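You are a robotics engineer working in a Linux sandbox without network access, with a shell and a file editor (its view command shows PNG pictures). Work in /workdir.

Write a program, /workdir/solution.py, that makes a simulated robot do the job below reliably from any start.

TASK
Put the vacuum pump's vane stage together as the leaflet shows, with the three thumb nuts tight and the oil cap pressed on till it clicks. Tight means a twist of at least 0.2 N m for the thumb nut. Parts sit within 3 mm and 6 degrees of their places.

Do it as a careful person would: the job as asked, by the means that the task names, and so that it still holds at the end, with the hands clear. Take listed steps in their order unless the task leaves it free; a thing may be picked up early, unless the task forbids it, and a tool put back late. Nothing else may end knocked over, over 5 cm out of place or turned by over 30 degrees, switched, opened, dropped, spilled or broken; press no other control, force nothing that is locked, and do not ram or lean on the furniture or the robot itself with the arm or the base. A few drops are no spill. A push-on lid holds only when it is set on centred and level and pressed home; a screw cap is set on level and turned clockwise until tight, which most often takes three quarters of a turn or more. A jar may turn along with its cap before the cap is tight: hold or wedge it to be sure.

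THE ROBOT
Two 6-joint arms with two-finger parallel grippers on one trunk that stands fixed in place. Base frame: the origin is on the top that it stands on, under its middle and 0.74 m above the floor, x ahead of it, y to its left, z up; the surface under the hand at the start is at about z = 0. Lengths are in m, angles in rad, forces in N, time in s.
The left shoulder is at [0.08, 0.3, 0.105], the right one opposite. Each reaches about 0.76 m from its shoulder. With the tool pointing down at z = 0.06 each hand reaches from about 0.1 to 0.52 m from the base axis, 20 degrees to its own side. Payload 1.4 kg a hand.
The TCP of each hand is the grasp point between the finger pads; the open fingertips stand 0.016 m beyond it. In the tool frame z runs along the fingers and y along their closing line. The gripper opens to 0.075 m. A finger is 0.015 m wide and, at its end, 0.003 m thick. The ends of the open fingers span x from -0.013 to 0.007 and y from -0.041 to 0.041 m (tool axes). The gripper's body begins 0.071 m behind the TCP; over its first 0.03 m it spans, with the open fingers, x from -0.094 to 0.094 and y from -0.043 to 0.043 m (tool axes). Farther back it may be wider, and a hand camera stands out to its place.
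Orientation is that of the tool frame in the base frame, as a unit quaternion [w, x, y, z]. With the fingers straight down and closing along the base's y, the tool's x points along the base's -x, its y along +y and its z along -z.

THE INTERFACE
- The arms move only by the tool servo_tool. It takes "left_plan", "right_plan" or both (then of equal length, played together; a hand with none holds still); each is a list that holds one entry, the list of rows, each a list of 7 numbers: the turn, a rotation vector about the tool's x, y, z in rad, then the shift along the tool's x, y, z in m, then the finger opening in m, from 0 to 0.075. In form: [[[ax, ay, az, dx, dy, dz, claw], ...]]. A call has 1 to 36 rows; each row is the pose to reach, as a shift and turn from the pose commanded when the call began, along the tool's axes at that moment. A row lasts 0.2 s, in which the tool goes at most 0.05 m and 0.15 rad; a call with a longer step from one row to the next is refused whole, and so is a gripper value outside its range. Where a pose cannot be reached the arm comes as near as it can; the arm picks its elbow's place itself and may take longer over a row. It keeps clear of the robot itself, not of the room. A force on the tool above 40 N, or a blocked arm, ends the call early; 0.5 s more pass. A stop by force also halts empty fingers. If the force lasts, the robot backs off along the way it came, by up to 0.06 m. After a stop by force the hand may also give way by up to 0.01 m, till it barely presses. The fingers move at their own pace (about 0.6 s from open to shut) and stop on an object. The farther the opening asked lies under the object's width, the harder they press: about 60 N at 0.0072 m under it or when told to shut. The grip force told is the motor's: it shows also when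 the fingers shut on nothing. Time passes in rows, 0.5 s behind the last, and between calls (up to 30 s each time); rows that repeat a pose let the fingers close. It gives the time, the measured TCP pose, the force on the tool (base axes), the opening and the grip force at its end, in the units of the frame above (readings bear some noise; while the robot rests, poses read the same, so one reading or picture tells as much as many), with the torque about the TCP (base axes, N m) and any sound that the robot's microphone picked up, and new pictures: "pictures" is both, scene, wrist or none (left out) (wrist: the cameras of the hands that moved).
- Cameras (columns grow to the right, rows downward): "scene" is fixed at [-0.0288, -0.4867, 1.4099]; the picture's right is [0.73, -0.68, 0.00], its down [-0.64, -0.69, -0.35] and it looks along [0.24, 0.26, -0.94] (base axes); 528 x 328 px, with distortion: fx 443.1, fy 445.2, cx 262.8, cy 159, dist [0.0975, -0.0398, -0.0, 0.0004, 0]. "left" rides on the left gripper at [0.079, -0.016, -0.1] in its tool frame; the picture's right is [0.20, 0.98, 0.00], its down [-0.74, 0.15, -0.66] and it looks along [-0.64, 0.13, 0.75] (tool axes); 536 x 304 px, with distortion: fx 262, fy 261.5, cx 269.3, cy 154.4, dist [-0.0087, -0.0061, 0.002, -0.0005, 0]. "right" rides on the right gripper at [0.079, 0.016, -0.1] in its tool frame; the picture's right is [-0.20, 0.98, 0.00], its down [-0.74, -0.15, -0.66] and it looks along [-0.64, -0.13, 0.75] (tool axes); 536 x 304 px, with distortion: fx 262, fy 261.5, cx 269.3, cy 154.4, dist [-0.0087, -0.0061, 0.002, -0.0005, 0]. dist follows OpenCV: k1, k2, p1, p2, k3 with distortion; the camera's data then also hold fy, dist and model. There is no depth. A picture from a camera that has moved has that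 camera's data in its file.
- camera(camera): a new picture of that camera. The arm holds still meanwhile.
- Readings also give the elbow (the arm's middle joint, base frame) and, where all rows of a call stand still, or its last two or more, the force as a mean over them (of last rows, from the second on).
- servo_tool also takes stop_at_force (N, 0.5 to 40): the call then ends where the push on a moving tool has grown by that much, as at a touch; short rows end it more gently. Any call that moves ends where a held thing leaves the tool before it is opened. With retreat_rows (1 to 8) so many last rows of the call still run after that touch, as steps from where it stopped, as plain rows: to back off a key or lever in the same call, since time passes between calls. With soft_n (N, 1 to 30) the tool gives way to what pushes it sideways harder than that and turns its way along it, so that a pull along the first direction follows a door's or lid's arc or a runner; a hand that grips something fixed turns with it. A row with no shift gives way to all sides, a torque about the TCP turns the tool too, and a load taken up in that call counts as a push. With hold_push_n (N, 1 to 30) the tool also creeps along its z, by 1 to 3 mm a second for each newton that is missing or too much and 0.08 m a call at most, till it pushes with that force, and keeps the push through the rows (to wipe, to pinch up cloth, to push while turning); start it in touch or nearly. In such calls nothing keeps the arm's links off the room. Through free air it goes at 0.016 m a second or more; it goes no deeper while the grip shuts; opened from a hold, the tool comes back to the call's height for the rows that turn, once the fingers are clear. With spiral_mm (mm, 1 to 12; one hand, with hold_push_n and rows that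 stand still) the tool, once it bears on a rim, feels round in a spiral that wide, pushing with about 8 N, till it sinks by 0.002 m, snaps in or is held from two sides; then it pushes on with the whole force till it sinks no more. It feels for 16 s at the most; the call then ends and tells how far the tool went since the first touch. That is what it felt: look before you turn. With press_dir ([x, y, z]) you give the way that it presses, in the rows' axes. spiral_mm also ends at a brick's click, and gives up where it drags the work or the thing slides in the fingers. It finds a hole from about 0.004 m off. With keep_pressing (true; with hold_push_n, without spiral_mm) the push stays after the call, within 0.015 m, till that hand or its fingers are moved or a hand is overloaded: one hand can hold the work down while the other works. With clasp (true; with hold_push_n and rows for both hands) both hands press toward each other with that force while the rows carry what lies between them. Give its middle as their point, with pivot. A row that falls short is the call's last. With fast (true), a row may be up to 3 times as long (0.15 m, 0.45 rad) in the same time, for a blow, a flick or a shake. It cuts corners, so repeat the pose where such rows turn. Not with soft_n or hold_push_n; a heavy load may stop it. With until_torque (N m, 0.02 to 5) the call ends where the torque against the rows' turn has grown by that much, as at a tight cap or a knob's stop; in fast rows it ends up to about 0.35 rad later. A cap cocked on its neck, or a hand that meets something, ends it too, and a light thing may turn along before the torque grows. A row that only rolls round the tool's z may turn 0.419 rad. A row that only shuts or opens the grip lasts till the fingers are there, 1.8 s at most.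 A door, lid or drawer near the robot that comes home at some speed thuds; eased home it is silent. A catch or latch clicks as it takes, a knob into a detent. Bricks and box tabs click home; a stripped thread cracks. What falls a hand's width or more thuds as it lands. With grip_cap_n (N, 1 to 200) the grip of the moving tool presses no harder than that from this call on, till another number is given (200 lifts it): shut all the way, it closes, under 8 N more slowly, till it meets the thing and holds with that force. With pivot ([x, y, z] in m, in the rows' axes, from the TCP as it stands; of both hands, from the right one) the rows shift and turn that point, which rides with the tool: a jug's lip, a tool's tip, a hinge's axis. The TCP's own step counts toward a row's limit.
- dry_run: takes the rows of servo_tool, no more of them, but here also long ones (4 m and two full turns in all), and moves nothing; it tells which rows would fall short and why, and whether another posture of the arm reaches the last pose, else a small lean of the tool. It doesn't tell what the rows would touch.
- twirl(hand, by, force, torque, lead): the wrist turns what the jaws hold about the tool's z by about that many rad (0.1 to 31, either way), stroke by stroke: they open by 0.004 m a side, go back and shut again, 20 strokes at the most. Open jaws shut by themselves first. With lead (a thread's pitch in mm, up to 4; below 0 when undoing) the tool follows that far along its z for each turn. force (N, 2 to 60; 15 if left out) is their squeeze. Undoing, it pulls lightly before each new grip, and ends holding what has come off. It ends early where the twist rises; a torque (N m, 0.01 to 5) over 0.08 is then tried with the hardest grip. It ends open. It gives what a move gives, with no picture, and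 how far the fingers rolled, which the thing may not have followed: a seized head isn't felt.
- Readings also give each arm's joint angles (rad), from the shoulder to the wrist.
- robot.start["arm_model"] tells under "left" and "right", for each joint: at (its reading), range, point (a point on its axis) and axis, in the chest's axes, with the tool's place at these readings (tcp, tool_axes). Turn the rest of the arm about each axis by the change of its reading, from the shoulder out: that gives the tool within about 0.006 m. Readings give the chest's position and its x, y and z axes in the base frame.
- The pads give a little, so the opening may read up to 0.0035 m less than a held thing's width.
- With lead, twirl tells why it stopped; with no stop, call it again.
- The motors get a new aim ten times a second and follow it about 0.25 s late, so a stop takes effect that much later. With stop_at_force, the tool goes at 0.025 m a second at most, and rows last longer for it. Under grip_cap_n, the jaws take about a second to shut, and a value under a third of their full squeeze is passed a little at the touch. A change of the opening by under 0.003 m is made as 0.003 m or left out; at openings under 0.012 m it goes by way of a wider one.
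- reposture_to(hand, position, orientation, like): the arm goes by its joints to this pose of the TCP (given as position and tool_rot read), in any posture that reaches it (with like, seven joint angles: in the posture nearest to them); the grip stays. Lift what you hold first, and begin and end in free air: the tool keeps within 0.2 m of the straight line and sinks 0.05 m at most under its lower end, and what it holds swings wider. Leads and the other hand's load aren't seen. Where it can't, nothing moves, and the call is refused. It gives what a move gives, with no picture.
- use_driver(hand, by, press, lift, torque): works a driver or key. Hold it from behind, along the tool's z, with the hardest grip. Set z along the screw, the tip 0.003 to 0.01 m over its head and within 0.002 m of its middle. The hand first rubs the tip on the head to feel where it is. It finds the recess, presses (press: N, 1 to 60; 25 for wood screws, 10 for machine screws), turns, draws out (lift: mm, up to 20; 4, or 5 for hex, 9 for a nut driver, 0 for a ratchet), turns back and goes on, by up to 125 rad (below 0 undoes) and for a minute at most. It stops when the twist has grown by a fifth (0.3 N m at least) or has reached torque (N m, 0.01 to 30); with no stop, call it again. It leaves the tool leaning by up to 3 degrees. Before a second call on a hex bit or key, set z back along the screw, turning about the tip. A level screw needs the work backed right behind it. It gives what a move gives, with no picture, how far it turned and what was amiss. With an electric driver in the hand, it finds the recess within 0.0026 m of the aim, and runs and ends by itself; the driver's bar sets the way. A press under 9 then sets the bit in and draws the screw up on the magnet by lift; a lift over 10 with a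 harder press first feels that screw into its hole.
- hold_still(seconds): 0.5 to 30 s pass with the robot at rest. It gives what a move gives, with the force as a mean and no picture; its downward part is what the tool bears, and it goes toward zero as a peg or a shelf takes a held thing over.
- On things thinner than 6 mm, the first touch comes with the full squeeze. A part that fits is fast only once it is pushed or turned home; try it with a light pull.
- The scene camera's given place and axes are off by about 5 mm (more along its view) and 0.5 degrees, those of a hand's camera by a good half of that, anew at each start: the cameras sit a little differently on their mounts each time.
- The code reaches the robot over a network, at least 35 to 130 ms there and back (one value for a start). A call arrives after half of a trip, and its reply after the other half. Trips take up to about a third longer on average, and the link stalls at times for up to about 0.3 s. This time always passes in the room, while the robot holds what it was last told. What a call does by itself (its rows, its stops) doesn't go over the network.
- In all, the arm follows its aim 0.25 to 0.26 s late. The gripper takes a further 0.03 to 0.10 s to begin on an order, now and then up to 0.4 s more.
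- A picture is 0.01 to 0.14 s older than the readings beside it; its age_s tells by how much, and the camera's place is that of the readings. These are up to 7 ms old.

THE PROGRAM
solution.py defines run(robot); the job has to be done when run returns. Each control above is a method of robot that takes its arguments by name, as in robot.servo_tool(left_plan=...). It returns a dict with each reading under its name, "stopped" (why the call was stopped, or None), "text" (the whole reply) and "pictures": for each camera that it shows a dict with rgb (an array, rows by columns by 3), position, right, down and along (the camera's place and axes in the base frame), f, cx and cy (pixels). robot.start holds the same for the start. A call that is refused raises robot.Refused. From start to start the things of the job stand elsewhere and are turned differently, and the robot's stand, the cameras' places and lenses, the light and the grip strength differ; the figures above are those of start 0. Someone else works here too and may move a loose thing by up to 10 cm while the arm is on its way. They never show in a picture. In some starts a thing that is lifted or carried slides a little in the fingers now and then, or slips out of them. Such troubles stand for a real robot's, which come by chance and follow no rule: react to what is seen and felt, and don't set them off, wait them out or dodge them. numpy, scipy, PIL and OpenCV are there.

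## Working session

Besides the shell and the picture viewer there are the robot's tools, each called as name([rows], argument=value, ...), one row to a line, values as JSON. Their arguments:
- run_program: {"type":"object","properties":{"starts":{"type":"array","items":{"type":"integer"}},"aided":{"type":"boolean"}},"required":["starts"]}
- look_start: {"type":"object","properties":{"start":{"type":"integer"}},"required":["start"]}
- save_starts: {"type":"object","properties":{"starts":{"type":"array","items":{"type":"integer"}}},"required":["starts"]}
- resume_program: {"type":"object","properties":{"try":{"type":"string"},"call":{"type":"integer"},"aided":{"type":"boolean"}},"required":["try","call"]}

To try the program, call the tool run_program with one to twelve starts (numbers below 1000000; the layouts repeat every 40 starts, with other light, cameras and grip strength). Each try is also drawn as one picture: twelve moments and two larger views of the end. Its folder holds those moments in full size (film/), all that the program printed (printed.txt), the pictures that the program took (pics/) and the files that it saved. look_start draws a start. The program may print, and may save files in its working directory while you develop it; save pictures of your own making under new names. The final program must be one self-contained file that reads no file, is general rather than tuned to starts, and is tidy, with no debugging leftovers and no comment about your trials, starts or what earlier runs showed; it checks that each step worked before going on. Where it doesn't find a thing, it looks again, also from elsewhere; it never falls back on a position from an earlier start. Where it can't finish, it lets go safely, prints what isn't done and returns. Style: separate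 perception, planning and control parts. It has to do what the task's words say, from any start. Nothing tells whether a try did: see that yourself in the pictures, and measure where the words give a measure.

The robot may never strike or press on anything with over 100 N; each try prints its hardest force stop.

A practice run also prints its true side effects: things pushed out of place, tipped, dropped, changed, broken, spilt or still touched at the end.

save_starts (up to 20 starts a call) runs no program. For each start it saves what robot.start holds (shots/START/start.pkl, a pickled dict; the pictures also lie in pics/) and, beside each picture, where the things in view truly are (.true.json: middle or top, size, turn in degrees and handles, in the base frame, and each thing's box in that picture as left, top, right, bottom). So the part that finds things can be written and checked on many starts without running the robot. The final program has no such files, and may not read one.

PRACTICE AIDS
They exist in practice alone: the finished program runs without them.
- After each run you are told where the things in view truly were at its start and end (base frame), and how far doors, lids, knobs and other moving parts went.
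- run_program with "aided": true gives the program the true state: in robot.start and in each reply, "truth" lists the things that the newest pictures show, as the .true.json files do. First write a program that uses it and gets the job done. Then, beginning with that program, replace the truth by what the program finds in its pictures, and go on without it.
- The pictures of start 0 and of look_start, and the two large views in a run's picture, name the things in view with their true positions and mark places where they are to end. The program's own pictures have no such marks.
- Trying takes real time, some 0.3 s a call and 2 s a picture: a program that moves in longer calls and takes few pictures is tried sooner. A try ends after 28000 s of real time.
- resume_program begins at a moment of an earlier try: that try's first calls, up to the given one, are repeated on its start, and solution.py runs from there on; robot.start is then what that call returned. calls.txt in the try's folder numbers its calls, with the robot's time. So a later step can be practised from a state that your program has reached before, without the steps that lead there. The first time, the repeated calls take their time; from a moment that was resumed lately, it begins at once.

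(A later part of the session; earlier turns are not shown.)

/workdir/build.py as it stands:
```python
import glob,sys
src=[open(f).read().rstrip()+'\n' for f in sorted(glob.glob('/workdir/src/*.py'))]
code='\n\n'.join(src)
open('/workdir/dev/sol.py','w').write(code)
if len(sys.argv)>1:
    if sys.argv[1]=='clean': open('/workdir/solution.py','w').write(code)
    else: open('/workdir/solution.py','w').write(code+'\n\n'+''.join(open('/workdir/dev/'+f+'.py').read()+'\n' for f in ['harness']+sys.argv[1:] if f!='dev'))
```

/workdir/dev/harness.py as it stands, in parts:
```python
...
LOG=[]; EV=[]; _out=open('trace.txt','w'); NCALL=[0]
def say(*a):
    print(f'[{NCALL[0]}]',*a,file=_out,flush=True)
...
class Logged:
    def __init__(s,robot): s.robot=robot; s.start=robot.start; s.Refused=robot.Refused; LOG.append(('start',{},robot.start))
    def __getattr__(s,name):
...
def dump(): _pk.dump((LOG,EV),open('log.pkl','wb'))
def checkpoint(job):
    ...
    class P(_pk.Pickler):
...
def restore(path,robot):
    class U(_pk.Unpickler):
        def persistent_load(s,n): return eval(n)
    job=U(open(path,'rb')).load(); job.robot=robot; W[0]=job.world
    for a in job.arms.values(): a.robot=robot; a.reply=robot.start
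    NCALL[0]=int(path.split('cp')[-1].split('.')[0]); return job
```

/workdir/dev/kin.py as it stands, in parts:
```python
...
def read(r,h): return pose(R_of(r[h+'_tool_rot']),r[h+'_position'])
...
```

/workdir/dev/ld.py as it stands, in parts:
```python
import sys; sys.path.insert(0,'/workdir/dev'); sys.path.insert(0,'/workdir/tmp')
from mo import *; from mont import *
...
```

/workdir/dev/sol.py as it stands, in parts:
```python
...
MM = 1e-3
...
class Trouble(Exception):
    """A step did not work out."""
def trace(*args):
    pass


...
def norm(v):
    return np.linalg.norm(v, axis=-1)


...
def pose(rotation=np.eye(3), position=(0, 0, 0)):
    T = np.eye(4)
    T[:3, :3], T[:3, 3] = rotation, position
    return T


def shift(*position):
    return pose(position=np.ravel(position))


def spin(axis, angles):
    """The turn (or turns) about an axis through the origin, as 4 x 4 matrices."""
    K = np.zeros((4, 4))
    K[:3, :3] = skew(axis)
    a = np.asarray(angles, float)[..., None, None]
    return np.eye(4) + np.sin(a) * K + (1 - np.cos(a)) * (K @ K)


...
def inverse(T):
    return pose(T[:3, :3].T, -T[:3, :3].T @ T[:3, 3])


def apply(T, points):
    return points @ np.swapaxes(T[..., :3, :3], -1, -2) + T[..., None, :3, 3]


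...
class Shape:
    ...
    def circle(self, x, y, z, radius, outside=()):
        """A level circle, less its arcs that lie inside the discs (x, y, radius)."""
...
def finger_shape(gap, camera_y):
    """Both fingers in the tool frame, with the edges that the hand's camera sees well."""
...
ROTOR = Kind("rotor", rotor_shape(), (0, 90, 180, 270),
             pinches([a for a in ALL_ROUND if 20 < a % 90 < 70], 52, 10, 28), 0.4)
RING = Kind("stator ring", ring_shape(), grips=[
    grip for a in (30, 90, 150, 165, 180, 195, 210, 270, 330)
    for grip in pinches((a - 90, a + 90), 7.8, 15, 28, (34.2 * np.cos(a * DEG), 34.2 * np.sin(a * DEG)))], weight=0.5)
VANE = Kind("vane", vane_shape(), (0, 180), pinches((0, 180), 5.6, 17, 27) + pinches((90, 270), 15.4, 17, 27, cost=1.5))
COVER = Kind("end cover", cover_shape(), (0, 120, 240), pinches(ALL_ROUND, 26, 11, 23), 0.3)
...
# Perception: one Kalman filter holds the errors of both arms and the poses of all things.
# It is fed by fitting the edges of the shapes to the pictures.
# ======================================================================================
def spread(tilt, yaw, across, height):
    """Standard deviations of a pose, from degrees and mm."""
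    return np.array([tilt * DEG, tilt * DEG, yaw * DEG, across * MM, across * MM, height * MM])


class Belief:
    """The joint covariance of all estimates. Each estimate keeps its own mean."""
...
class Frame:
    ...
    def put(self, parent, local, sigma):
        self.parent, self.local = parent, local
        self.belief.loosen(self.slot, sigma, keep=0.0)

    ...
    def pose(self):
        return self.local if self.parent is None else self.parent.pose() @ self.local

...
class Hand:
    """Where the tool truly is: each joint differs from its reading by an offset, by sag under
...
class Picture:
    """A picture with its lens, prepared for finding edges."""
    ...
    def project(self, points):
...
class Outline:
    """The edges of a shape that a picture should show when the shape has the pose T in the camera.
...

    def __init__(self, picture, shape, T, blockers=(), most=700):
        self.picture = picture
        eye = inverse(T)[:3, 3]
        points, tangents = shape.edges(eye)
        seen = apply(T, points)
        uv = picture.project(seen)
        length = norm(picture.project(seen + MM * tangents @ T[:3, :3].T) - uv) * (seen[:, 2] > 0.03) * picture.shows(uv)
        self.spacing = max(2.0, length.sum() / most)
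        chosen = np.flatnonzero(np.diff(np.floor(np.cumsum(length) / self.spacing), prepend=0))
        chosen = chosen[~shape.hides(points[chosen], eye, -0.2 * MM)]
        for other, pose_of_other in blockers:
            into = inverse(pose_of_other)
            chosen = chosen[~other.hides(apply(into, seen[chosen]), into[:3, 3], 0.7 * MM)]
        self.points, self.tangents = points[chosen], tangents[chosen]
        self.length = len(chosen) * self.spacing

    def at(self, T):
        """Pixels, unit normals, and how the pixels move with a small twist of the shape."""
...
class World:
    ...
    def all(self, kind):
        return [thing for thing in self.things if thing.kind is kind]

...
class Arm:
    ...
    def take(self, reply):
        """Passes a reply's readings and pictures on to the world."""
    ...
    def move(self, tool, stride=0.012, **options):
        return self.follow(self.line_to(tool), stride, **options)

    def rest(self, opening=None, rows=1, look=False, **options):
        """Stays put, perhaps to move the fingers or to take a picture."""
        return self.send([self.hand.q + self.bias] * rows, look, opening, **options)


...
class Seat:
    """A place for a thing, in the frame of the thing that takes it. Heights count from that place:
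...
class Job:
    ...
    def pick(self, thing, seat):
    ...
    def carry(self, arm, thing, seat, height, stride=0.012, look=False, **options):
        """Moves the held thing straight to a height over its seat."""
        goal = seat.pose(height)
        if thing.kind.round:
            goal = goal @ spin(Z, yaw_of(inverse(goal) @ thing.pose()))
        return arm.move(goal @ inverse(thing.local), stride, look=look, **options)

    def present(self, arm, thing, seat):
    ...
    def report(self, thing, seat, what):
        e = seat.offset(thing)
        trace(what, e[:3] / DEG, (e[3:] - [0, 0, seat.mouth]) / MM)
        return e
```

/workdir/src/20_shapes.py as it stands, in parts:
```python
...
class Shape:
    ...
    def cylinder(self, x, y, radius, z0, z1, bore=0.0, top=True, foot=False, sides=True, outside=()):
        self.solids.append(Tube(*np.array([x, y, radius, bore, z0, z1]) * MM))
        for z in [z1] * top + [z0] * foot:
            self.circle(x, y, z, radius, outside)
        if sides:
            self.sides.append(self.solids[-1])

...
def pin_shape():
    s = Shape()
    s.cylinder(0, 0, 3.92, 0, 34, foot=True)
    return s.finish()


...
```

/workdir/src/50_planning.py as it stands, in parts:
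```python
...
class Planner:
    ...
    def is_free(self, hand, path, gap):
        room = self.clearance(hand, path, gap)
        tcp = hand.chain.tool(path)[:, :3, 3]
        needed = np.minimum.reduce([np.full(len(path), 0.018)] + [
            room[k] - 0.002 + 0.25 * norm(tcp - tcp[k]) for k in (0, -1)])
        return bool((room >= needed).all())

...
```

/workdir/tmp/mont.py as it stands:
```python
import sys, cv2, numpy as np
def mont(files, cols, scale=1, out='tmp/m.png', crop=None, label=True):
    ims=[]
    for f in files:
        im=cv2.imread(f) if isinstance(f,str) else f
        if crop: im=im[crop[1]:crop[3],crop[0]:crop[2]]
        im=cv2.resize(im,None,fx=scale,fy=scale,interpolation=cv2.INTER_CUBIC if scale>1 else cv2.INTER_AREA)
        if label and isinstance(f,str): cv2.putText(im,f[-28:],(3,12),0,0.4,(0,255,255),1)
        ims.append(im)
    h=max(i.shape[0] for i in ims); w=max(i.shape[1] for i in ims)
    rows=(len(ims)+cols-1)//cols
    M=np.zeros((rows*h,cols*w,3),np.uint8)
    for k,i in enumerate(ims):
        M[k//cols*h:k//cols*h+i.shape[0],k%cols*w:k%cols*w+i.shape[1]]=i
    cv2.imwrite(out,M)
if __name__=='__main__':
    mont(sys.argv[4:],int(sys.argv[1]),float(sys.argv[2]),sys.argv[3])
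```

```bash
cd /workdir; grep -v "see " runs/010_start5/trace.txt | cut -c1-220
```

```text
[1]   reposture_to left rows 0 t 1.0 gap 0.0751 F [-0.9, 0.0, 1.3] M [0.01, 0.01, 0.02]  
[2]   servo_tool left rows 12 t 4.0 gap 0.0751 F [0.4, -0.3, -0.7] M [-0.02, 0.02, 0.02]  
[3]   reposture_to right rows 0 t 5.0 gap 0.0751 F [0.4, -0.2, -0.6] M [-0.01, -0.01, 0.01]  
[4]   servo_tool right rows 12 t 8.0 gap 0.0751 F [0.3, -0.1, 0.5] M [-0.02, 0.0, -0.04]  
[5]   servo_tool left rows 18 t 12.3 gap 0.0751 F [1.4, 0.1, 0.0] M [-0.02, 0.0, 0.01]  
[6]   servo_tool left rows 10 t 15.5 gap 0.0751 F [0.5, -0.5, 0.4] M [-0.01, -0.03, 0.0]  
[7]   servo_tool left rows 18 t 20.0 gap 0.0751 F [1.1, -0.3, -0.5] M [0.0, 0.01, 0.03]  
[8]   servo_tool right rows 18 t 24.4 gap 0.0751 F [1.4, 0.4, 0.0] M [-0.01, 0.0, 0.03]  
[9]   servo_tool right rows 10 t 27.5 gap 0.0751 F [-0.5, 0.5, -0.1] M [0.01, 0.02, 0.01]  
[9] CHECKPOINT
[10]   servo_tool right rows 18 t 32.0 gap 0.0751 F [0.5, 0.8, 0.3] M [-0.02, 0.0, 0.01]  
[10] grip dowel pin left 0.9794701009922419 yaw 90.0 pitch 10.0 0.008
[11]   servo_tool left rows 12 t 35.3 gap 0.0244 F [-0.6, -0.3, 0.0] M [-0.02, 0.03, -0.02]  
[12]   servo_tool left rows 8 t 37.6 gap 0.0244 F [0.2, -0.1, 0.6] M [-0.02, 0.01, -0.03]  
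[12] at grip [-0.12 -0.35  0.41] [2.28 2.04 0.41]
[13]   servo_tool left rows 5 t 39.5 gap 0.0244 F [1.3, 0.2, -0.4] M [0.02, 0.0, 0.01]  
[13] at grip [-0.03 -0.02  0.38] [-0.02  0.59  0.01]
[14]   servo_tool left rows 4 t 41.0 gap 0.0067 F [-0.2, 0.5, -0.2] M [-0.02, 0.02, 0.04]  
[14] gap 6.7 8.0 51.4
[15]   servo_tool left rows 7 t 43.0 gap 0.0067 F [-0.1, 0.0, -0.3] M [-0.02, 0.01, 0.01]  
[15] in hand [-0.07  0.31  0.2  -1.93  0.03 -0.43]
[16]   servo_tool left rows 13 t 46.6 gap 0.0067 F [-0.3, -2.0, -0.5] M [0.02, -0.01, 0.04]  
[16] presented [-0.27  0.92 -0.  ] [ 1.81 -1.78  7.14]
[17]   servo_tool left rows 5 t 48.3 gap 0.0067 F [1.6, -1.1, 0.5] M [0.02, 0.01, 0.05]  
[17] hover [-0.15  0.51 -0.  ] [-0.14 -0.12  0.54]
[17] CHECKPOINT
[18]   servo_tool left rows 5 t 50.1 gap 0.0067 F [0.1, -0.3, 0.6] M [0.04, 0.03, 0.01]  
[18] down [ 0.03 -0.04  0.  ] [ 0.35  0.24 -0.96]
[19]   servo_tool left rows 2 t 56.6 gap 0.0067 F [1.0, -1.1, 0.7] M [0.0, 0.01, -0.02] stopped in row 2 (left hand): it sank and bears again, or is held from two sides; the commanded pose is now the measured one {'the l
[19] time_s: 56.6
left_position: [0.3229, 0.0406, 0.0784]
left_tool_rot: [0.1, -0.254, 0.962, 0.022]
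left_ft_force: [1.0, -1.1, 0.7]
left_mean force: [0.35, -0.67, 7.56]
left_ft_torque: [0.0, 0.01, -0.02]
left_finger_gap: 0.0067
left_grip_force: 51.4
left_joint angles: [0.752, 0.367, 0.0, 1.553, 1.15, 1.763, 1.262]
left_elbow: [0.1439, 0.2221, 0.3511]
right_position: [0.2228, -0.4721, 0.2498]
right_tool_rot: [0.204, 0.382, 0.896, -0.096]
right_ft_force: [0.7, 0.4, -0.3]
right_mean force: [-0.17, 0.17, -0.25]
right_ft_torque: [0.0, 0.04, 0.0]
right_finger_gap: 0.0751
right_grip_force: 0.0
right_joint angles: [-0.799, -0.262, 0.0, 1.553, 1.395, 1.59, 0.0]
right_elbow: [0.0261, -0.265, 0.3602]
left joints allow a turn about the tool's z of: [3.491, -0.698]
the left tool went since the first touch: [-0.0005, 0.0005, -0.0071]
chest position: [-0.0001, -0.0001, 0.1051]
chest axes: [[1.0, 0.0, 0.0], [0.0, 1.0, 0.0], [0.0, 0.0, 1.0]]
stopped in row 2 (left hand): it sank and bears again, or is held from two sides; the commanded pose is now the measured one
[19] spiral [ 0.36 -0.97  0.  ] [ 0.04 -0.1  -7.83]
[20]   reposture_to left rows 0 t 57.5 gap 0.0067 F [0.7, -0.7, -0.3] M [0.0, 0.03, -0.01]  
[21]   servo_tool left rows 5 t 59.1 gap 0.0067 F [-1.5, 0.7, 1.8] M [0.01, 0.0, -0.01]  
[21] in [ 0.29 -0.98  0.  ] [ 0.08  0.   -7.94]
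[22]   servo_tool left rows 3 t 60.4 gap 0.0174 F [0.7, -1.7, -0.5] M [-0.02, -0.02, 0.0]  
[23]   servo_tool left rows 7 t 62.4 gap 0.0174 F [-0.8, -0.8, -1.0] M [0.02, 0.01, 0.01]  
[23] left [ 0.61 -1.39 -0.  ] [ 0.11 -0.18 -6.87]
[23] grip dowel pin left 0.98001654536592 yaw -90.33722946379811 pitch 10.0 0.008
[24]   servo_tool left rows 22 t 67.8 gap 0.0237 F [-0.4, -0.6, -1.9] M [0.0, 0.02, -0.04]  
[25]   servo_tool left rows 7 t 69.9 gap 0.0237 F [-0.4, -0.7, 0.2] M [-0.01, -0.05, -0.01]  
[25] at grip [ 0.1  -0.17 -0.53] [ 0.62 -0.85  0.83]
[26]   servo_tool left rows 4 t 71.5 gap 0.0067 F [-1.4, 0.6, 0.1] M [-0.01, 0.05, 0.03]  
[26] gap 6.7 8.0 50.8
[27]   servo_tool left rows 7 t 73.5 gap 0.0067 F [0.9, 0.3, 0.3] M [0.01, 0.0, -0.02]  
[27] in hand [-0.24  1.03 -0.65 -1.2   0.09  0.42]
[28]   servo_tool left rows 18 t 78.0 gap 0.0067 F [-0.6, 2.2, -0.8] M [-0.06, 0.02, -0.03]  
[28] presented [ 0.14 -0.    0.  ] [-1.82 -0.21 10.14]
[29]   servo_tool left rows 5 t 79.8 gap 0.0067 F [-0.1, -0.1, -0.4] M [0.0, -0.04, 0.04]  
[29] hover [-0.06 -0.21 -0.  ] [0.06 0.19 5.33]
[29] CHECKPOINT
[30]   servo_tool left rows 5 t 81.5 gap 0.0067 F [-0.3, -0.9, 0.0] M [0.02, -0.02, 0.04]  
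[30] down [-0.09  0.2  -0.  ] [ 0.31 -0.85 -1.8 ]
[31]   servo_tool left rows 2 t 95.5 gap 0.0067 F [-0.1, -0.9, -0.2] M [0.04, -0.03, 0.01] stopped in row 2 (left hand): it sank and bears again, or is held from two sides; the commanded pose is now the measured one {'th
[31] time_s: 95.5
left_position: [0.3245, -0.0396, 0.0807]
left_tool_rot: [0.082, 0.615, 0.783, -0.054]
left_ft_force: [-0.1, -0.9, -0.2]
left_mean force: [-0.64, 0.46, 8.23]
left_ft_torque: [0.04, -0.03, 0.01]
left_finger_gap: 0.0067
left_grip_force: 51.0
left_joint angles: [0.925, 0.62, 0.0, 1.171, 1.164, 1.506, -0.401]
left_elbow: [0.1638, 0.1621, 0.32]
right_position: [0.2226, -0.4722, 0.2498]
right_tool_rot: [0.204, 0.382, 0.896, -0.096]
right_ft_force: [0.0, 1.0, 0.6]
right_mean force: [-0.04, 0.07, 0.0]
right_ft_torque: [0.03, -0.01, 0.02]
right_finger_gap: 0.0751
right_grip_force: 0.2
right_joint angles: [-0.801, -0.262, 0.0, 1.553, 1.395, 1.59, 0.0]
right_elbow: [0.0261, -0.265, 0.3602]
left joints allow a turn about the tool's z of: [1.571, -2.443]
the left tool went since the first touch: [-0.0006, 0.0001, -0.0062]
chest position: [-0.0001, -0.0001, 0.1051]
chest axes: [[1.0, 0.0, 0.0], [0.0, 1.0, 0.0], [0.0, 0.0, 1.0]]
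stopped in row 2 (left hand): it sank and bears again, or is held from two sides; the commanded pose is now the measured one
[31] spiral [-0.73 -0.12  0.  ] [ 0.1  -1.21 -8.26]
[32]   reposture_to left rows 0 t 96.4 gap 0.0067 F [-0.1, 0.7, -1.1] M [0.01, -0.01, 0.03]  
[33]   servo_tool left rows 5 t 98.0 gap 0.0067 F [0.0, -0.3, 3.6] M [-0.01, 0.01, 0.0]  
[33] in [-0.84 -0.17  0.  ] [ 0.09 -1.21 -8.28]
[34]   servo_tool left rows 3 t 99.3 gap 0.0185 F [-0.1, -1.3, 0.8] M [0.02, 0.03, -0.02]  
[35]   servo_tool left rows 7 t 101.3 gap 0.0185 F [-0.6, 1.3, -0.9] M [0.01, -0.01, 0.0]  
[35] left [-1.38  0.01 -0.  ] [  0.51  -1.05 -10.6 ]
[35] CHECKPOINT
```

```bash
cd /workdir; cat > dev/view.py <<'EOF'
import sys,pickle; sys.path.insert(0,'/workdir/dev'); sys.path.insert(0,'/workdir/tmp')
from sol import *
import sol
from mont import mont
KIND={v.name:v for v in vars(sol).values() if isinstance(v,Kind)}
def load(run):
    import glob
    return pickle.load(open(glob.glob(f'/workdir/runs/{int(run):03d}_*/log.pkl')[0],'rb'))
def picof(LOG,n):
    off=getattr(LOG,'off',0); P=LOG[n][2]['pictures']; h=[k for k in P if k!='scene'][0]; return P[h],h
def blockers(e):
    return [((KIND[n].shape if n else finger_shape(e['gap'],-.0164 if e['hand']=='left' else .0164)),P) for n,P in e['blockers']]
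def show(LOG,EV,n,s=1.5,w=800,h=456,at=None,marks=True,n0=0,gamma=.8):
    p,hand=picof(LOG,n-n0); pic=Picture(p,48); c=np.array([268,152.])
    E=[e for e in EV if e['ev']=='sight' and e['n']==n]
    if at is not None:
        c=pic.project(apply(inverse(Hand(Belief(),hand).camera.local),np.array([[0,0,at]])))[0]
    M=np.array([[-s,0,w/2+c[0]*s],[0,-s,h/2+c[1]*s]],float)
    im=cv2.warpAffine((255*(p['rgb'][:,:,::-1]/255.)**gamma).astype(np.uint8),M,(w,h),flags=cv2.INTER_LANCZOS4)
    for e in E if marks else []:
        o=Outline(pic,KIND[e['name']].shape,e['fit'],blockers(e))
        col=(0,0,255) if e['support']<.45 else (0,255,255) if e['held'] else (0,200,0)
        for u in o.at(e['fit'])[0]@M[:,:2].T+M[:,2]: cv2.circle(im,(int(u[0]*4),int(u[1]*4)),3,col,-1,cv2.LINE_AA,2)
    cv2.putText(im,str(n),(4,16),0,.55,(255,0,255),2); return im
if __name__=='__main__':
    import argparse
    a=argparse.ArgumentParser(); a.add_argument('run'); a.add_argument('ns',nargs='+',type=int); a.add_argument('-s',type=float,default=1.2); a.add_argument('-z',type=float); a.add_argument('-c',type=int,default=3); a.add_argument('-n',action='store_true'); a.add_argument('-W',type=int); a.add_argument('-H',type=int)
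    a=a.parse_args(); LOG,EV=load(a.run); n0=LOG[0][1].get('n0',0)
    w,h=(int(536*a.s),int(304*a.s)) if a.z is None else (a.W or 520,a.H or 420)
    mont([show(LOG,EV,n,a.s,w,h,None if a.z is None else a.z*MM,not a.n,n0) for n in a.ns],a.c,1,'/workdir/tmp/a.png')
EOF
sed -i "s/LOG.append(('start',{},robot.start))/LOG.append(('start',{'n0':0},robot.start))/; s/    NCALL\[0\]=int(path.split('cp')\[-1\].split('.')\[0\]); return job/    NCALL[0]=LOG[0][1]['n0']=int(path.split('cp')[-1].split('.')[0]); return job/" dev/harness.py
python dev/view.py 10 25 27 29 30 31 35 -s 4 -z 25; grep "see " runs/010_start5/trace.txt | awk -F'[][]' '$2>=24' | cut -c1-120
```

```text
[24]      see pin rack  sup 0.93 len  384 chi   7.2 [ 0.1  0.1 -0.  -1.4  0.7 -2.6]
[24]      see pump base sup 0.89 len  126 chi   0.4 [-0.1  0.3  0.1  0.1  0.1 -0.2]
[24]      see stator ri sup 0.73 len  634 chi  10.0 [-0.1  0.2  0.2  3.7 -1.  -1.1]
[24]      see rotor     sup 0.87 len  402 chi  37.4 [-0.1 -0.1  0.3  2.6  0.9 -0.2]
[24]      see dowel pin sup 0.80 len   80 chi   4.0 [-0.3  0.3 -0.   0.2  0.3 -0. ]
[25]      see pin rack  sup 0.91 len  348 chi   2.0 [-0.3 -0.2  0.1 -0.3 -0.2 -0.5]
[25]      see pump base sup 0.86 len   64 chi   0.0 [-0.1  0.1  0.   0.   0.1  0. ]
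[25]      see stator ri sup 0.68 len  586 chi   6.6 [-0.   0.1  0.2  2.3 -0.2 -0.5]
[25]      see rotor     sup 0.88 len  212 chi   1.8 [-0.1 -0.  -0.   0.6 -0.4 -0.2]
[25]      see dowel pin sup 0.71 len   94 chi   3.7 [-0.2  0.   0.   0.2  0.3 -0. ]
[27]      see pin rack  sup 0.95 len  360 chi   2.2 [-0.2 -0.2 -0.  -0.3 -0.8 -0.4]
[27]      see pump base sup 0.89 len  180 chi   3.0 [-0.3 -0.   0.   0.6  0.4 -0.1]
[27]      see stator ri sup 0.73 len  652 chi   4.3 [-0.   0.1  0.3  0.4 -0.4 -0.4]
[27]      see rotor     sup 0.86 len  408 chi   0.4 [-0.1 -0.1 -0.1  0.1 -0.1 -0.1]
[27]      see dowel pin sup 0.95 len   62 chi  10.5 [ 1.1 -0.2  0.   0.3 -1.4  1.2]
[28]      see pump base sup 0.73 len  918 chi   9.7 [-0.5  0.2  0.3 -0.3 -0.8  1.1]
[28]      see vane rack sup 0.82 len  264 chi   8.7 [-0.   0.4 -0.3 -1.2  1.2  0.8]
[28]      see dowel pin sup 0.73 len   62 chi   1.0 [ 0.3  0.7 -0.  -0.1 -0.1 -0.4]
[29]      see pump base sup 0.72 len  944 chi   4.9 [-0.2  0.1  0.1  0.  -0.  -0.1]
[29]      see vane rack sup 0.79 len  260 chi   4.6 [ 0.   0.2 -0.2 -0.6  0.7  0.3]
[29]      see dowel pin sup 0.86 len   58 chi   0.3 [ 0.1  0.7 -0.  -0.1 -0.2 -0.2]
[29]      see thumb nut sup 0.83 len   96 chi   1.7 [ 0.  -0.  -0.   0.3  0.2 -0. ]
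[30]      see pump base sup 0.70 len  996 chi  11.8 [-0.4 -0.1  0.1 -0.1 -0.1  0. ]
[30]      see vane rack sup 0.79 len  244 chi   2.5 [ 0.2  0.2 -0.1 -0.3  0.7 -0.1]
[30]      see dowel pin sup 0.74 len   36 chi   0.2 [-0.2  0.4 -0.   0.  -0.3 -0.2]
[30]      see thumb nut sup 0.84 len   64 chi   2.3 [ 0.   0.   0.   0.3  0.2 -0. ]
[31]      see pump base sup 0.74 len 1061 chi  27.9 [-0.2 -0.3  0.1 -1.3 -1.1  0.1]
[31]      see vane rack sup 0.78 len  244 chi   6.7 [ 0.2  0.3 -0.3 -0.9  0.8 -0.2]
[31]      see thumb nut sup 0.85 len   68 chi   5.3 [ 0.  -0.  -0.   0.8 -0.  -0.1]
[33]      see pump base sup 0.74 len 1067 chi   7.1 [-0.1 -0.3  0.1  0.1  0.  -0.1]
[33]      see vane rack sup 0.81 len  242 chi   4.5 [ 0.2  0.3 -0.2 -0.5  0.8 -0.2]
[33]      see thumb nut sup 0.84 len   68 chi   4.0 [ 0.  -0.  -0.   0.7 -0.  -0.1]
[35]      see pump base sup 0.74 len  806 chi   7.1 [-0.   0.3 -0.1 -0.3 -0.2 -0.1]
[35]      see vane rack sup 0.82 len  258 chi   3.4 [-0.1  0.4 -0.2 -0.3  0.6  0.7]
[35]      see dowel pin sup 0.73 len   84 chi   2.7 [-0.4 -0.   0.   0.4  0.2 -2.9]
```

View /workdir/tmp/a.png

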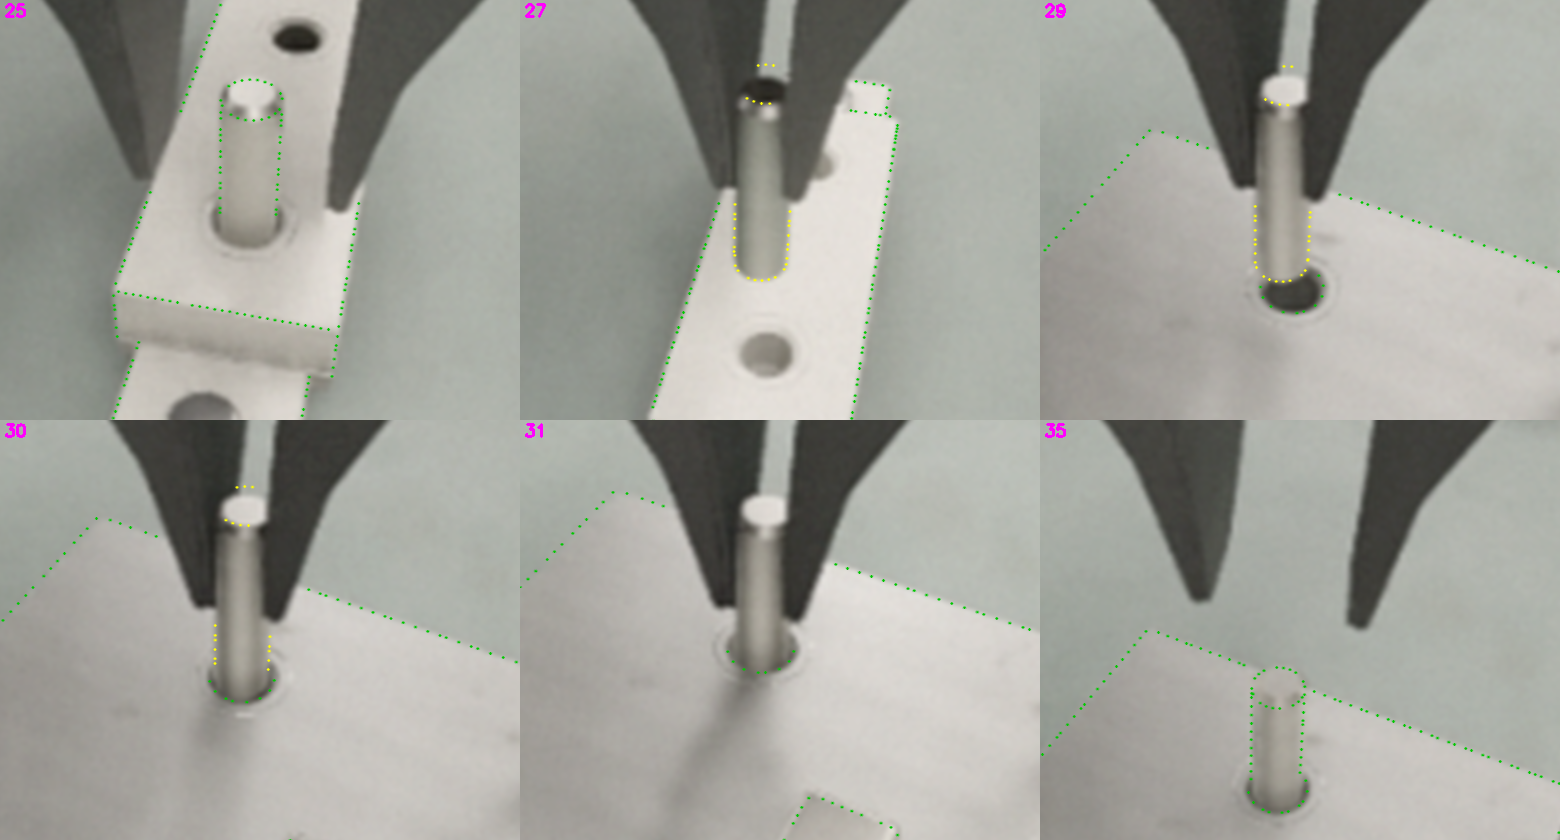

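```bash
cd /workdir; python - <<'EOF'
s=open('src/20_shapes.py').read()
s=s.replace("""    s.cylinder(0, 0, 3.92, 0, 34, foot=True)
""","""    s.cylinder(0, 0, 3.92, 0.8, 33, top=False, foot=True)
    s.circle(0, 0, 34, 3.1)
""")
open('src/20_shapes.py','w').write(s)
EOF
cat > dev/e1.py <<'EOF'
def ins(job,thing,seat,tol=.7):
    robot=job.robot
    arm=job.pick(thing,seat); job.present(arm,thing,seat)
    say('in hand',arm.hand.gap)
    for k in range(4):
        job.carry(arm,thing,seat,seat.mouth+.004,look=True); e=job.report(thing,seat,'hover')
        if norm(e[3:5])<tol*MM: break
    checkpoint(job)
    job.carry(arm,thing,seat,seat.mouth-.006,look=True); e=job.report(thing,seat,'down')
    if e[5]>seat.mouth-.0035:
        d=(inverse(arm.hand.pose())[:3,:3]@-Z).tolist()
        r=robot.servo_tool(**{arm.name+'_plan':[[[0,0,0,0,0,0,0.]]*2]},hold_push_n=8,spiral_mm=4,press_dir=d,pictures='wrist')
        arm.take(r); arm.command=None; e=job.report(thing,seat,'spiral')
    if e[5]<seat.mouth-.0035:
        job.carry(arm,thing,seat,seat.release,look=True); e=job.report(thing,seat,'in')
    if e[5]>seat.release+.004: raise Trouble('stuck')
    arm.rest(arm.hand.gap+.007,rows=3); thing.put(seat.parent,seat.local,spread(.5,2,.5,1)); arm.hand.load=0
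    arm.move(shift(0,0,.03)@arm.hand.pose(),look=True); job.report(thing,seat,'left'); say([ (t['name'],t['centre'],t['yaw'],t['tilt']) for t in arm.reply.get('truth',[]) if abs(t['centre'][0]-.3)<.06 and t['centre'][2]>.05])
    checkpoint(job)
def run(robot):
    robot=Logged(robot); job=restore('/workdir/runs/010_start5/cp35.pkl',robot); w=job.world
    try:
        rotor,ring,cover=w.all(ROTOR)[0],w.all(RING)[0],w.all(COVER)[0]
        ins(job,rotor,Seat(job.pump,shift(-.003,0,0),.0245,0))
        ins(job,ring,Seat(job.pump,np.eye(4),.051,.014))
        for k,v in enumerate(w.all(VANE)):
            ins(job,v,Seat(rotor,spin(Z,k*np.pi/2)@shift(.0185,0,0),.028,.013),.5)
        ins(job,cover,Seat(job.pump,shift(0,0,.028),.023,0))
    except Exception: say(_tb.format_exc()); print(_tb.format_exc())
    dump()
EOF
python build.py truth e1; cat > tr <<'EOF'
#!/bin/bash
# usage: tr run [from] [to] [v]
f=$(ls -d /workdir/runs/$(printf %03d $1)_*)/trace.txt
awk -F'[][]' -v a=${2:-0} -v b=${3:-99999} '/^\[[0-9]+\]/{n=$2} n>=a&&n<=b' $f | if [ "$4" = v ]; then cat; elif [ "$4" = m ]; then grep -v "     see "; else grep -v -e "     see " -e "servo_tool.*\]  $" -e reposture; fi | cut -c1-${COLS:-200}
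EOF
chmod +x tr; mv tr dev/tr
```

```text
(no output)
```

resume_program(try="010_start5", call=35, aided=true)

```text
start 5: the program ran to its end; ended at 112 s after 4 calls; force stops 0; side effects: vp rotor is still touched; picture: runs/011_start5/film.png
truly, at the start (base frame, m): dowel pin middle [0.38, 0.332, 0.021], turned -90.0 degrees; dowel pin middle [0.38, 0.288, 0.021], turned -90.0 degrees; slotted rotor middle [0.212, 0.296, 0.014], turned 171.0 degrees; stator ring middle [0.155, 0.139, 0.014], turned 162.0 degrees; vane middle [0.23, -0.183, 0.018], turned 0.0 degrees; vane middle [0.23, -0.221, 0.018], turned 0.0 degrees; vane middle [0.23, -0.259, 0.018], turned 0.0 degrees; vane middle [0.23, -0.297, 0.018], turned 0.0 degrees; end cover middle [0.341, -0.316, 0.016], turned -120.0 degrees; thumb nut middle [0.133, -0.01, 0.011], turned -99.0 degrees; thumb nut middle [0.041, -0.169, 0.011], turned 110.0 degrees; thumb nut middle [0.42, -0.059, 0.011], turned 78.0 degrees; oil cap middle [0.169, -0.131, 0.008], turned 30.0 degrees; leaflet middle [0.636, -0.101, 0.133], turned -88.0 degrees; oil can middle [0.66, 0.5, 0.093], turned -75.0 degrees; parts bin middle [0.62, -0.58, 0.063], turned -92.0 degrees
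truly, at the end (base frame, m): dowel pin middle [0.323, -0.04, 0.061], turned -75.0 degrees; slotted rotor middle [0.213, 0.296, 0.039], turned 171.0 degrees; stator ring middle [0.155, 0.139, 0.014], turned 162.0 degrees; vane middle [0.23, -0.183, 0.018], turned 0.0 degrees; vane middle [0.23, -0.221, 0.018], turned 0.0 degrees; vane middle [0.23, -0.259, 0.018], turned 0.0 degrees; vane middle [0.23, -0.297, 0.018], turned 0.0 degrees; end cover middle [0.341, -0.316, 0.016], turned -120.0 degrees; thumb nut middle [0.133, -0.01, 0.011], turned -99.0 degrees; thumb nut middle [0.041, -0.169, 0.011], turned 110.0 degrees; thumb nut middle [0.42, -0.059, 0.011], turned 78.0 degrees; oil cap middle [0.169, -0.131, 0.008], turned 30.0 degrees
Traceback (most recent call last):
  File "solution.py", line 1270, in run
    ins(job,rotor,Seat(job.pump,shift(-.003,0,0),.0245,0))
    ~~~^^^^^^^^^^^^^^^^^^^^^^^^^^^^^^^^^^^^^^^^^^^^^^^^^^^
  File "solution.py", line 1249, in ins
    arm=job.pick(thing,seat); job.present(arm,thing,seat)
                              ~~~~~~~~~~~^^^^^^^^^^^^^^^^
  File "solution.py", line 1161, in present
    self.travel(arm, hand.joints_for(seat.pose(seat.mouth + 0.012) @ inverse(thing.local)), look=True)
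    ~~~~~~~~~~~^^^^^^^^^^^^^^^^^^^^^^^^^^^^^^^^^^^^^^^^^^^^^^^^^^^^^^^^^^^^^^^^^^^^^^^^^^^^^^^^^^^^^^^
  File "solution.py", line 1103, in travel
    path = self.planner.route(arm.hand, goal, widest)
  File "solution.py", line 916, in route
    raise Trouble("there is no free way for the arm")
<run_path>.Trouble: there is no free way for the arm
```

```bash
cd /workdir; ls runs; COLS=300 dev/tr 11
```

```text
003_start1
004_start2
005_start2
006_start2
007_start2
008_start5
009_start5
010_start5
011_start5
[35] grip rotor left 1.3060408141121926 yaw 36.30192055726523 pitch -0.0 0.052000000000000005
[37] at grip [ 0.26 -0.6  -0.47] [-0.01 -0.84  0.53]
[38] gap 51.1 52.0 51.0
[39] in hand [ 0.   -0.75 -0.47 -0.02  0.01  0.6 ]
[39] Traceback (most recent call last):
  File "solution.py", line 1270, in run
    ins(job,rotor,Seat(job.pump,shift(-.003,0,0),.0245,0))
    ~~~^^^^^^^^^^^^^^^^^^^^^^^^^^^^^^^^^^^^^^^^^^^^^^^^^^^
  File "solution.py", line 1249, in ins
    arm=job.pick(thing,seat); job.present(arm,thing,seat)
                              ~~~~~~~~~~~^^^^^^^^^^^^^^^^
  File "solution.py", line 1161, in present
    self.travel(arm, hand.joints_for(seat.pose(seat.mouth + 0.012) @ inverse(thing.local)), look=True)
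    ~~~~~~~~~~~^^^^^^^^^^^^^^^^^^^^^^^^^^^^^^^^^^^^^^^^^^^^^^^^^^^^^^^^^^^^^^^^^^^^^^^^^^^^^^^^^^^^^^^
  File "solution.py", line 1103, in travel
    path = self.planner.route(arm.hand, goal, widest)
  File "solution.py", line 916, in route
    raise Trouble("there is no free way for the arm")
<run_path>.Trouble: there is no free way for the arm
```

```bash
cd /workdir; wc -l src/*.py; python - <<'EOF'
s=open('src/50_planning.py').read()
s=s.replace("np.full(len(path), 0.018)","np.full(len(path), 0.014)").replace("0.25 * norm(tcp - tcp[k])","0.2 * np.maximum(norm(tcp - tcp[k]) - 0.03, 0)")
open('src/50_planning.py','w').write(s)
EOF
python build.py truth e1
```

```text
   19 src/00_head.py
    2 src/01_trace.py
  126 src/10_geometry.py
  248 src/20_shapes.py
   40 src/25_kinds.py
  284 src/30_perception.py
   81 src/35_world.py
  149 src/50_planning.py
  104 src/60_control.py
   96 src/70_job.py
 1149 total
```

resume_program(try="010_start5", call=35, aided=true)

```text
start 5: the program ran to its end; ended at 202 s after 35 calls; force stops 0; side effects: vp vane3 is still touched; picture: runs/012_start5/film.png
truly, at the start (base frame, m): dowel pin middle [0.38, 0.332, 0.021], turned -90.0 degrees; dowel pin middle [0.38, 0.288, 0.021], turned -90.0 degrees; slotted rotor middle [0.212, 0.296, 0.014], turned 171.0 degrees; stator ring middle [0.155, 0.139, 0.014], turned 162.0 degrees; vane middle [0.23, -0.183, 0.018], turned 0.0 degrees; vane middle [0.23, -0.221, 0.018], turned 0.0 degrees; vane middle [0.23, -0.259, 0.018], turned 0.0 degrees; vane middle [0.23, -0.297, 0.018], turned 0.0 degrees; end cover middle [0.341, -0.316, 0.016], turned -120.0 degrees; thumb nut middle [0.133, -0.01, 0.011], turned -99.0 degrees; thumb nut middle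 [0.041, -0.169, 0.011], turned 110.0 degrees; thumb nut middle [0.42, -0.059, 0.011], turned 78.0 degrees; oil cap middle [0.169, -0.131, 0.008], turned 30.0 degrees; leaflet middle [0.636, -0.101, 0.133], turned -88.0 degrees; oil can middle [0.66, 0.5, 0.093], turned -75.0 degrees; parts bin middle [0.62, -0.58, 0.063], turned -92.0 degrees
truly, at the end (base frame, m): dowel pin middle [0.323, -0.04, 0.061], turned -75.0 degrees; dowel pin middle [0.323, 0.041, 0.06], turned -150.0 degrees; slotted rotor middle [0.297, 0.0, 0.066], turned 0.0 degrees; stator ring middle [0.154, 0.067, 0.014], turned 163.0 degrees; vane middle [0.23, -0.183, 0.018], turned 0.0 degrees; vane middle [0.23, -0.221, 0.018], turned 0.0 degrees; vane middle [0.23, -0.259, 0.018], turned 0.0 degrees; vane middle [0.229, -0.299, 0.047], turned -4.0 degrees; end cover middle [0.341, -0.316, 0.016], turned -120.0 degrees; thumb nut middle [0.133, -0.01, 0.011], turned -99.0 degrees; thumb nut middle [0.041, -0.169, 0.011], turned 110.0 degrees; thumb nut middle [0.42, -0.059, 0.011], turned 78.0 degrees; oil cap middle [0.169, -0.131, 0.008], turned 30.0 degrees
Traceback (most recent call last):
  File "solution.py", line 1273, in run
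    ins(job,v,Seat(rotor,spin(Z,k*np.pi/2)@shift(.0185,0,0),.028,.013),.5)
    ~~~^^^^^^^^^^^^^^^^^^^^^^^^^^^^^^^^^^^^^^^^^^^^^^^^^^^^^^^^^^^^^^^^^^^
  File "solution.py", line 1249, in ins
    arm=job.pick(thing,seat); job.present(arm,thing,seat)
                              ~~~~~~~~~~~^^^^^^^^^^^^^^^^
  File "solution.py", line 1159, in present
    raise Trouble("out of reach")
<run_path>.Trouble: out of reach
```

```bash
cd /workdir; COLS=300 dev/tr 12
```

```text
[35] grip rotor left 1.3060408141121926 yaw 36.30192055726523 pitch -0.0 0.052000000000000005
[37] at grip [-0.13 -0.55 -0.38] [-0.38 -0.97  0.74]
[38] gap 51.4 52.0 51.0
[39] in hand [-0.2  -0.77  0.06 -0.34 -0.01  0.8 ]
[40] presented [ 1.5  -0.96  0.99] [4.43 3.67 2.17]
[40] in hand 0.0514
[41] hover [ 1.17 -1.07  0.09] [3.82 3.15 0.13]
[42] hover [ 0.45  0.04 -0.09] [-2.35  0.33 -0.08]
[43] hover [ 0.71 -0.36  0.03] [-0.51  1.42 -1.61]
[44] hover [ 0.72 -0.44  0.03] [-0.28  1.54 -1.5 ]
[44] CHECKPOINT
[45] down [ 0.52 -0.48 -0.21] [ -0.06   0.65 -11.33]
[46] in [ 0.27 -0.26  0.16] [ -0.     0.64 -25.12]
[48] left [ 0.11 -0.22  0.26] [  0.23   0.51 -24.81]
[48] [('dowel pin', [0.323, -0.04, 0.061], -75.0, 2), ('dowel pin', [0.323, 0.041, 0.06], -150.0, 2), ('slotted rotor', [0.297, 0.0, 0.066], 0.0, 0)]
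[48] CHECKPOINT
[49] grip stator ring right 1.9435156615729245 yaw 11.480111904438893 pitch 29.999999999999996 0.0078
[51] grip stator ring left 1.9414765183599334 yaw -108.38358439714308 pitch 20.0 0.0078
[52] grip stator ring left 1.9076598615763756 yaw -108.33960438325312 pitch 20.0 0.0078
[53] grip stator ring left 1.8908003763913954 yaw -108.32790750952577 pitch 20.0 0.0078
[55] at grip [-0.3  -0.11 -0.22] [ 0.02  0.94 -0.32]
[56] gap 0.0 7.8 36.4
[57] in hand [-0.34 -0.1  -0.59  0.28  0.05 -0.35]
[58] presented [-0.14  0.52 -0.38] [-2.83  0.63 11.06]
[58] in hand 0.0
[59] hover [-0.11 -0.    0.13] [-0.26 -0.02  4.66]
[59] CHECKPOINT
[60] down [ 0.3   0.2  -0.16] [-1.34  1.16 -6.68]
[61] in [0.01 0.07 0.2 ] [ -1.09   0.81 -37.6 ]
[63] left [0. 0. 0.] [  0.   0. -51.]
[63] [('dowel pin', [0.323, -0.04, 0.061], -75.0, 2), ('dowel pin', [0.323, 0.041, 0.06], -150.0, 2), ('slotted rotor', [0.297, 0.0, 0.066], 0.0, 0)]
[63] CHECKPOINT
[64] grip vane right 3.44527512836273 yaw 89.87866665520845 pitch 29.999999999999996 0.0154
[66] at grip [ 1.39 -0.07 -0.78] [-4.83 -6.   -1.68]
[67] at grip [-0.11 -0.66  0.48] [-4.01 -2.29  2.2 ]
[68] at grip [ 0.51 -0.52 -0.37] [-7.38 -2.19  1.72]
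[69] gap 14.399999999999999 15.4 51.1
[70] in hand [ 0.5   2.92  0.41 -9.13 -0.15  1.5 ]
[70] Traceback (most recent call last):
  File "solution.py", line 1273, in run
    ins(job,v,Seat(rotor,spin(Z,k*np.pi/2)@shift(.0185,0,0),.028,.013),.5)
    ~~~^^^^^^^^^^^^^^^^^^^^^^^^^^^^^^^^^^^^^^^^^^^^^^^^^^^^^^^^^^^^^^^^^^^
  File "solution.py", line 1249, in ins
    arm=job.pick(thing,seat); job.present(arm,thing,seat)
                              ~~~~~~~~~~~^^^^^^^^^^^^^^^^
  File "solution.py", line 1159, in present
    raise Trouble("out of reach")
<run_path>.Trouble: out of reach
```

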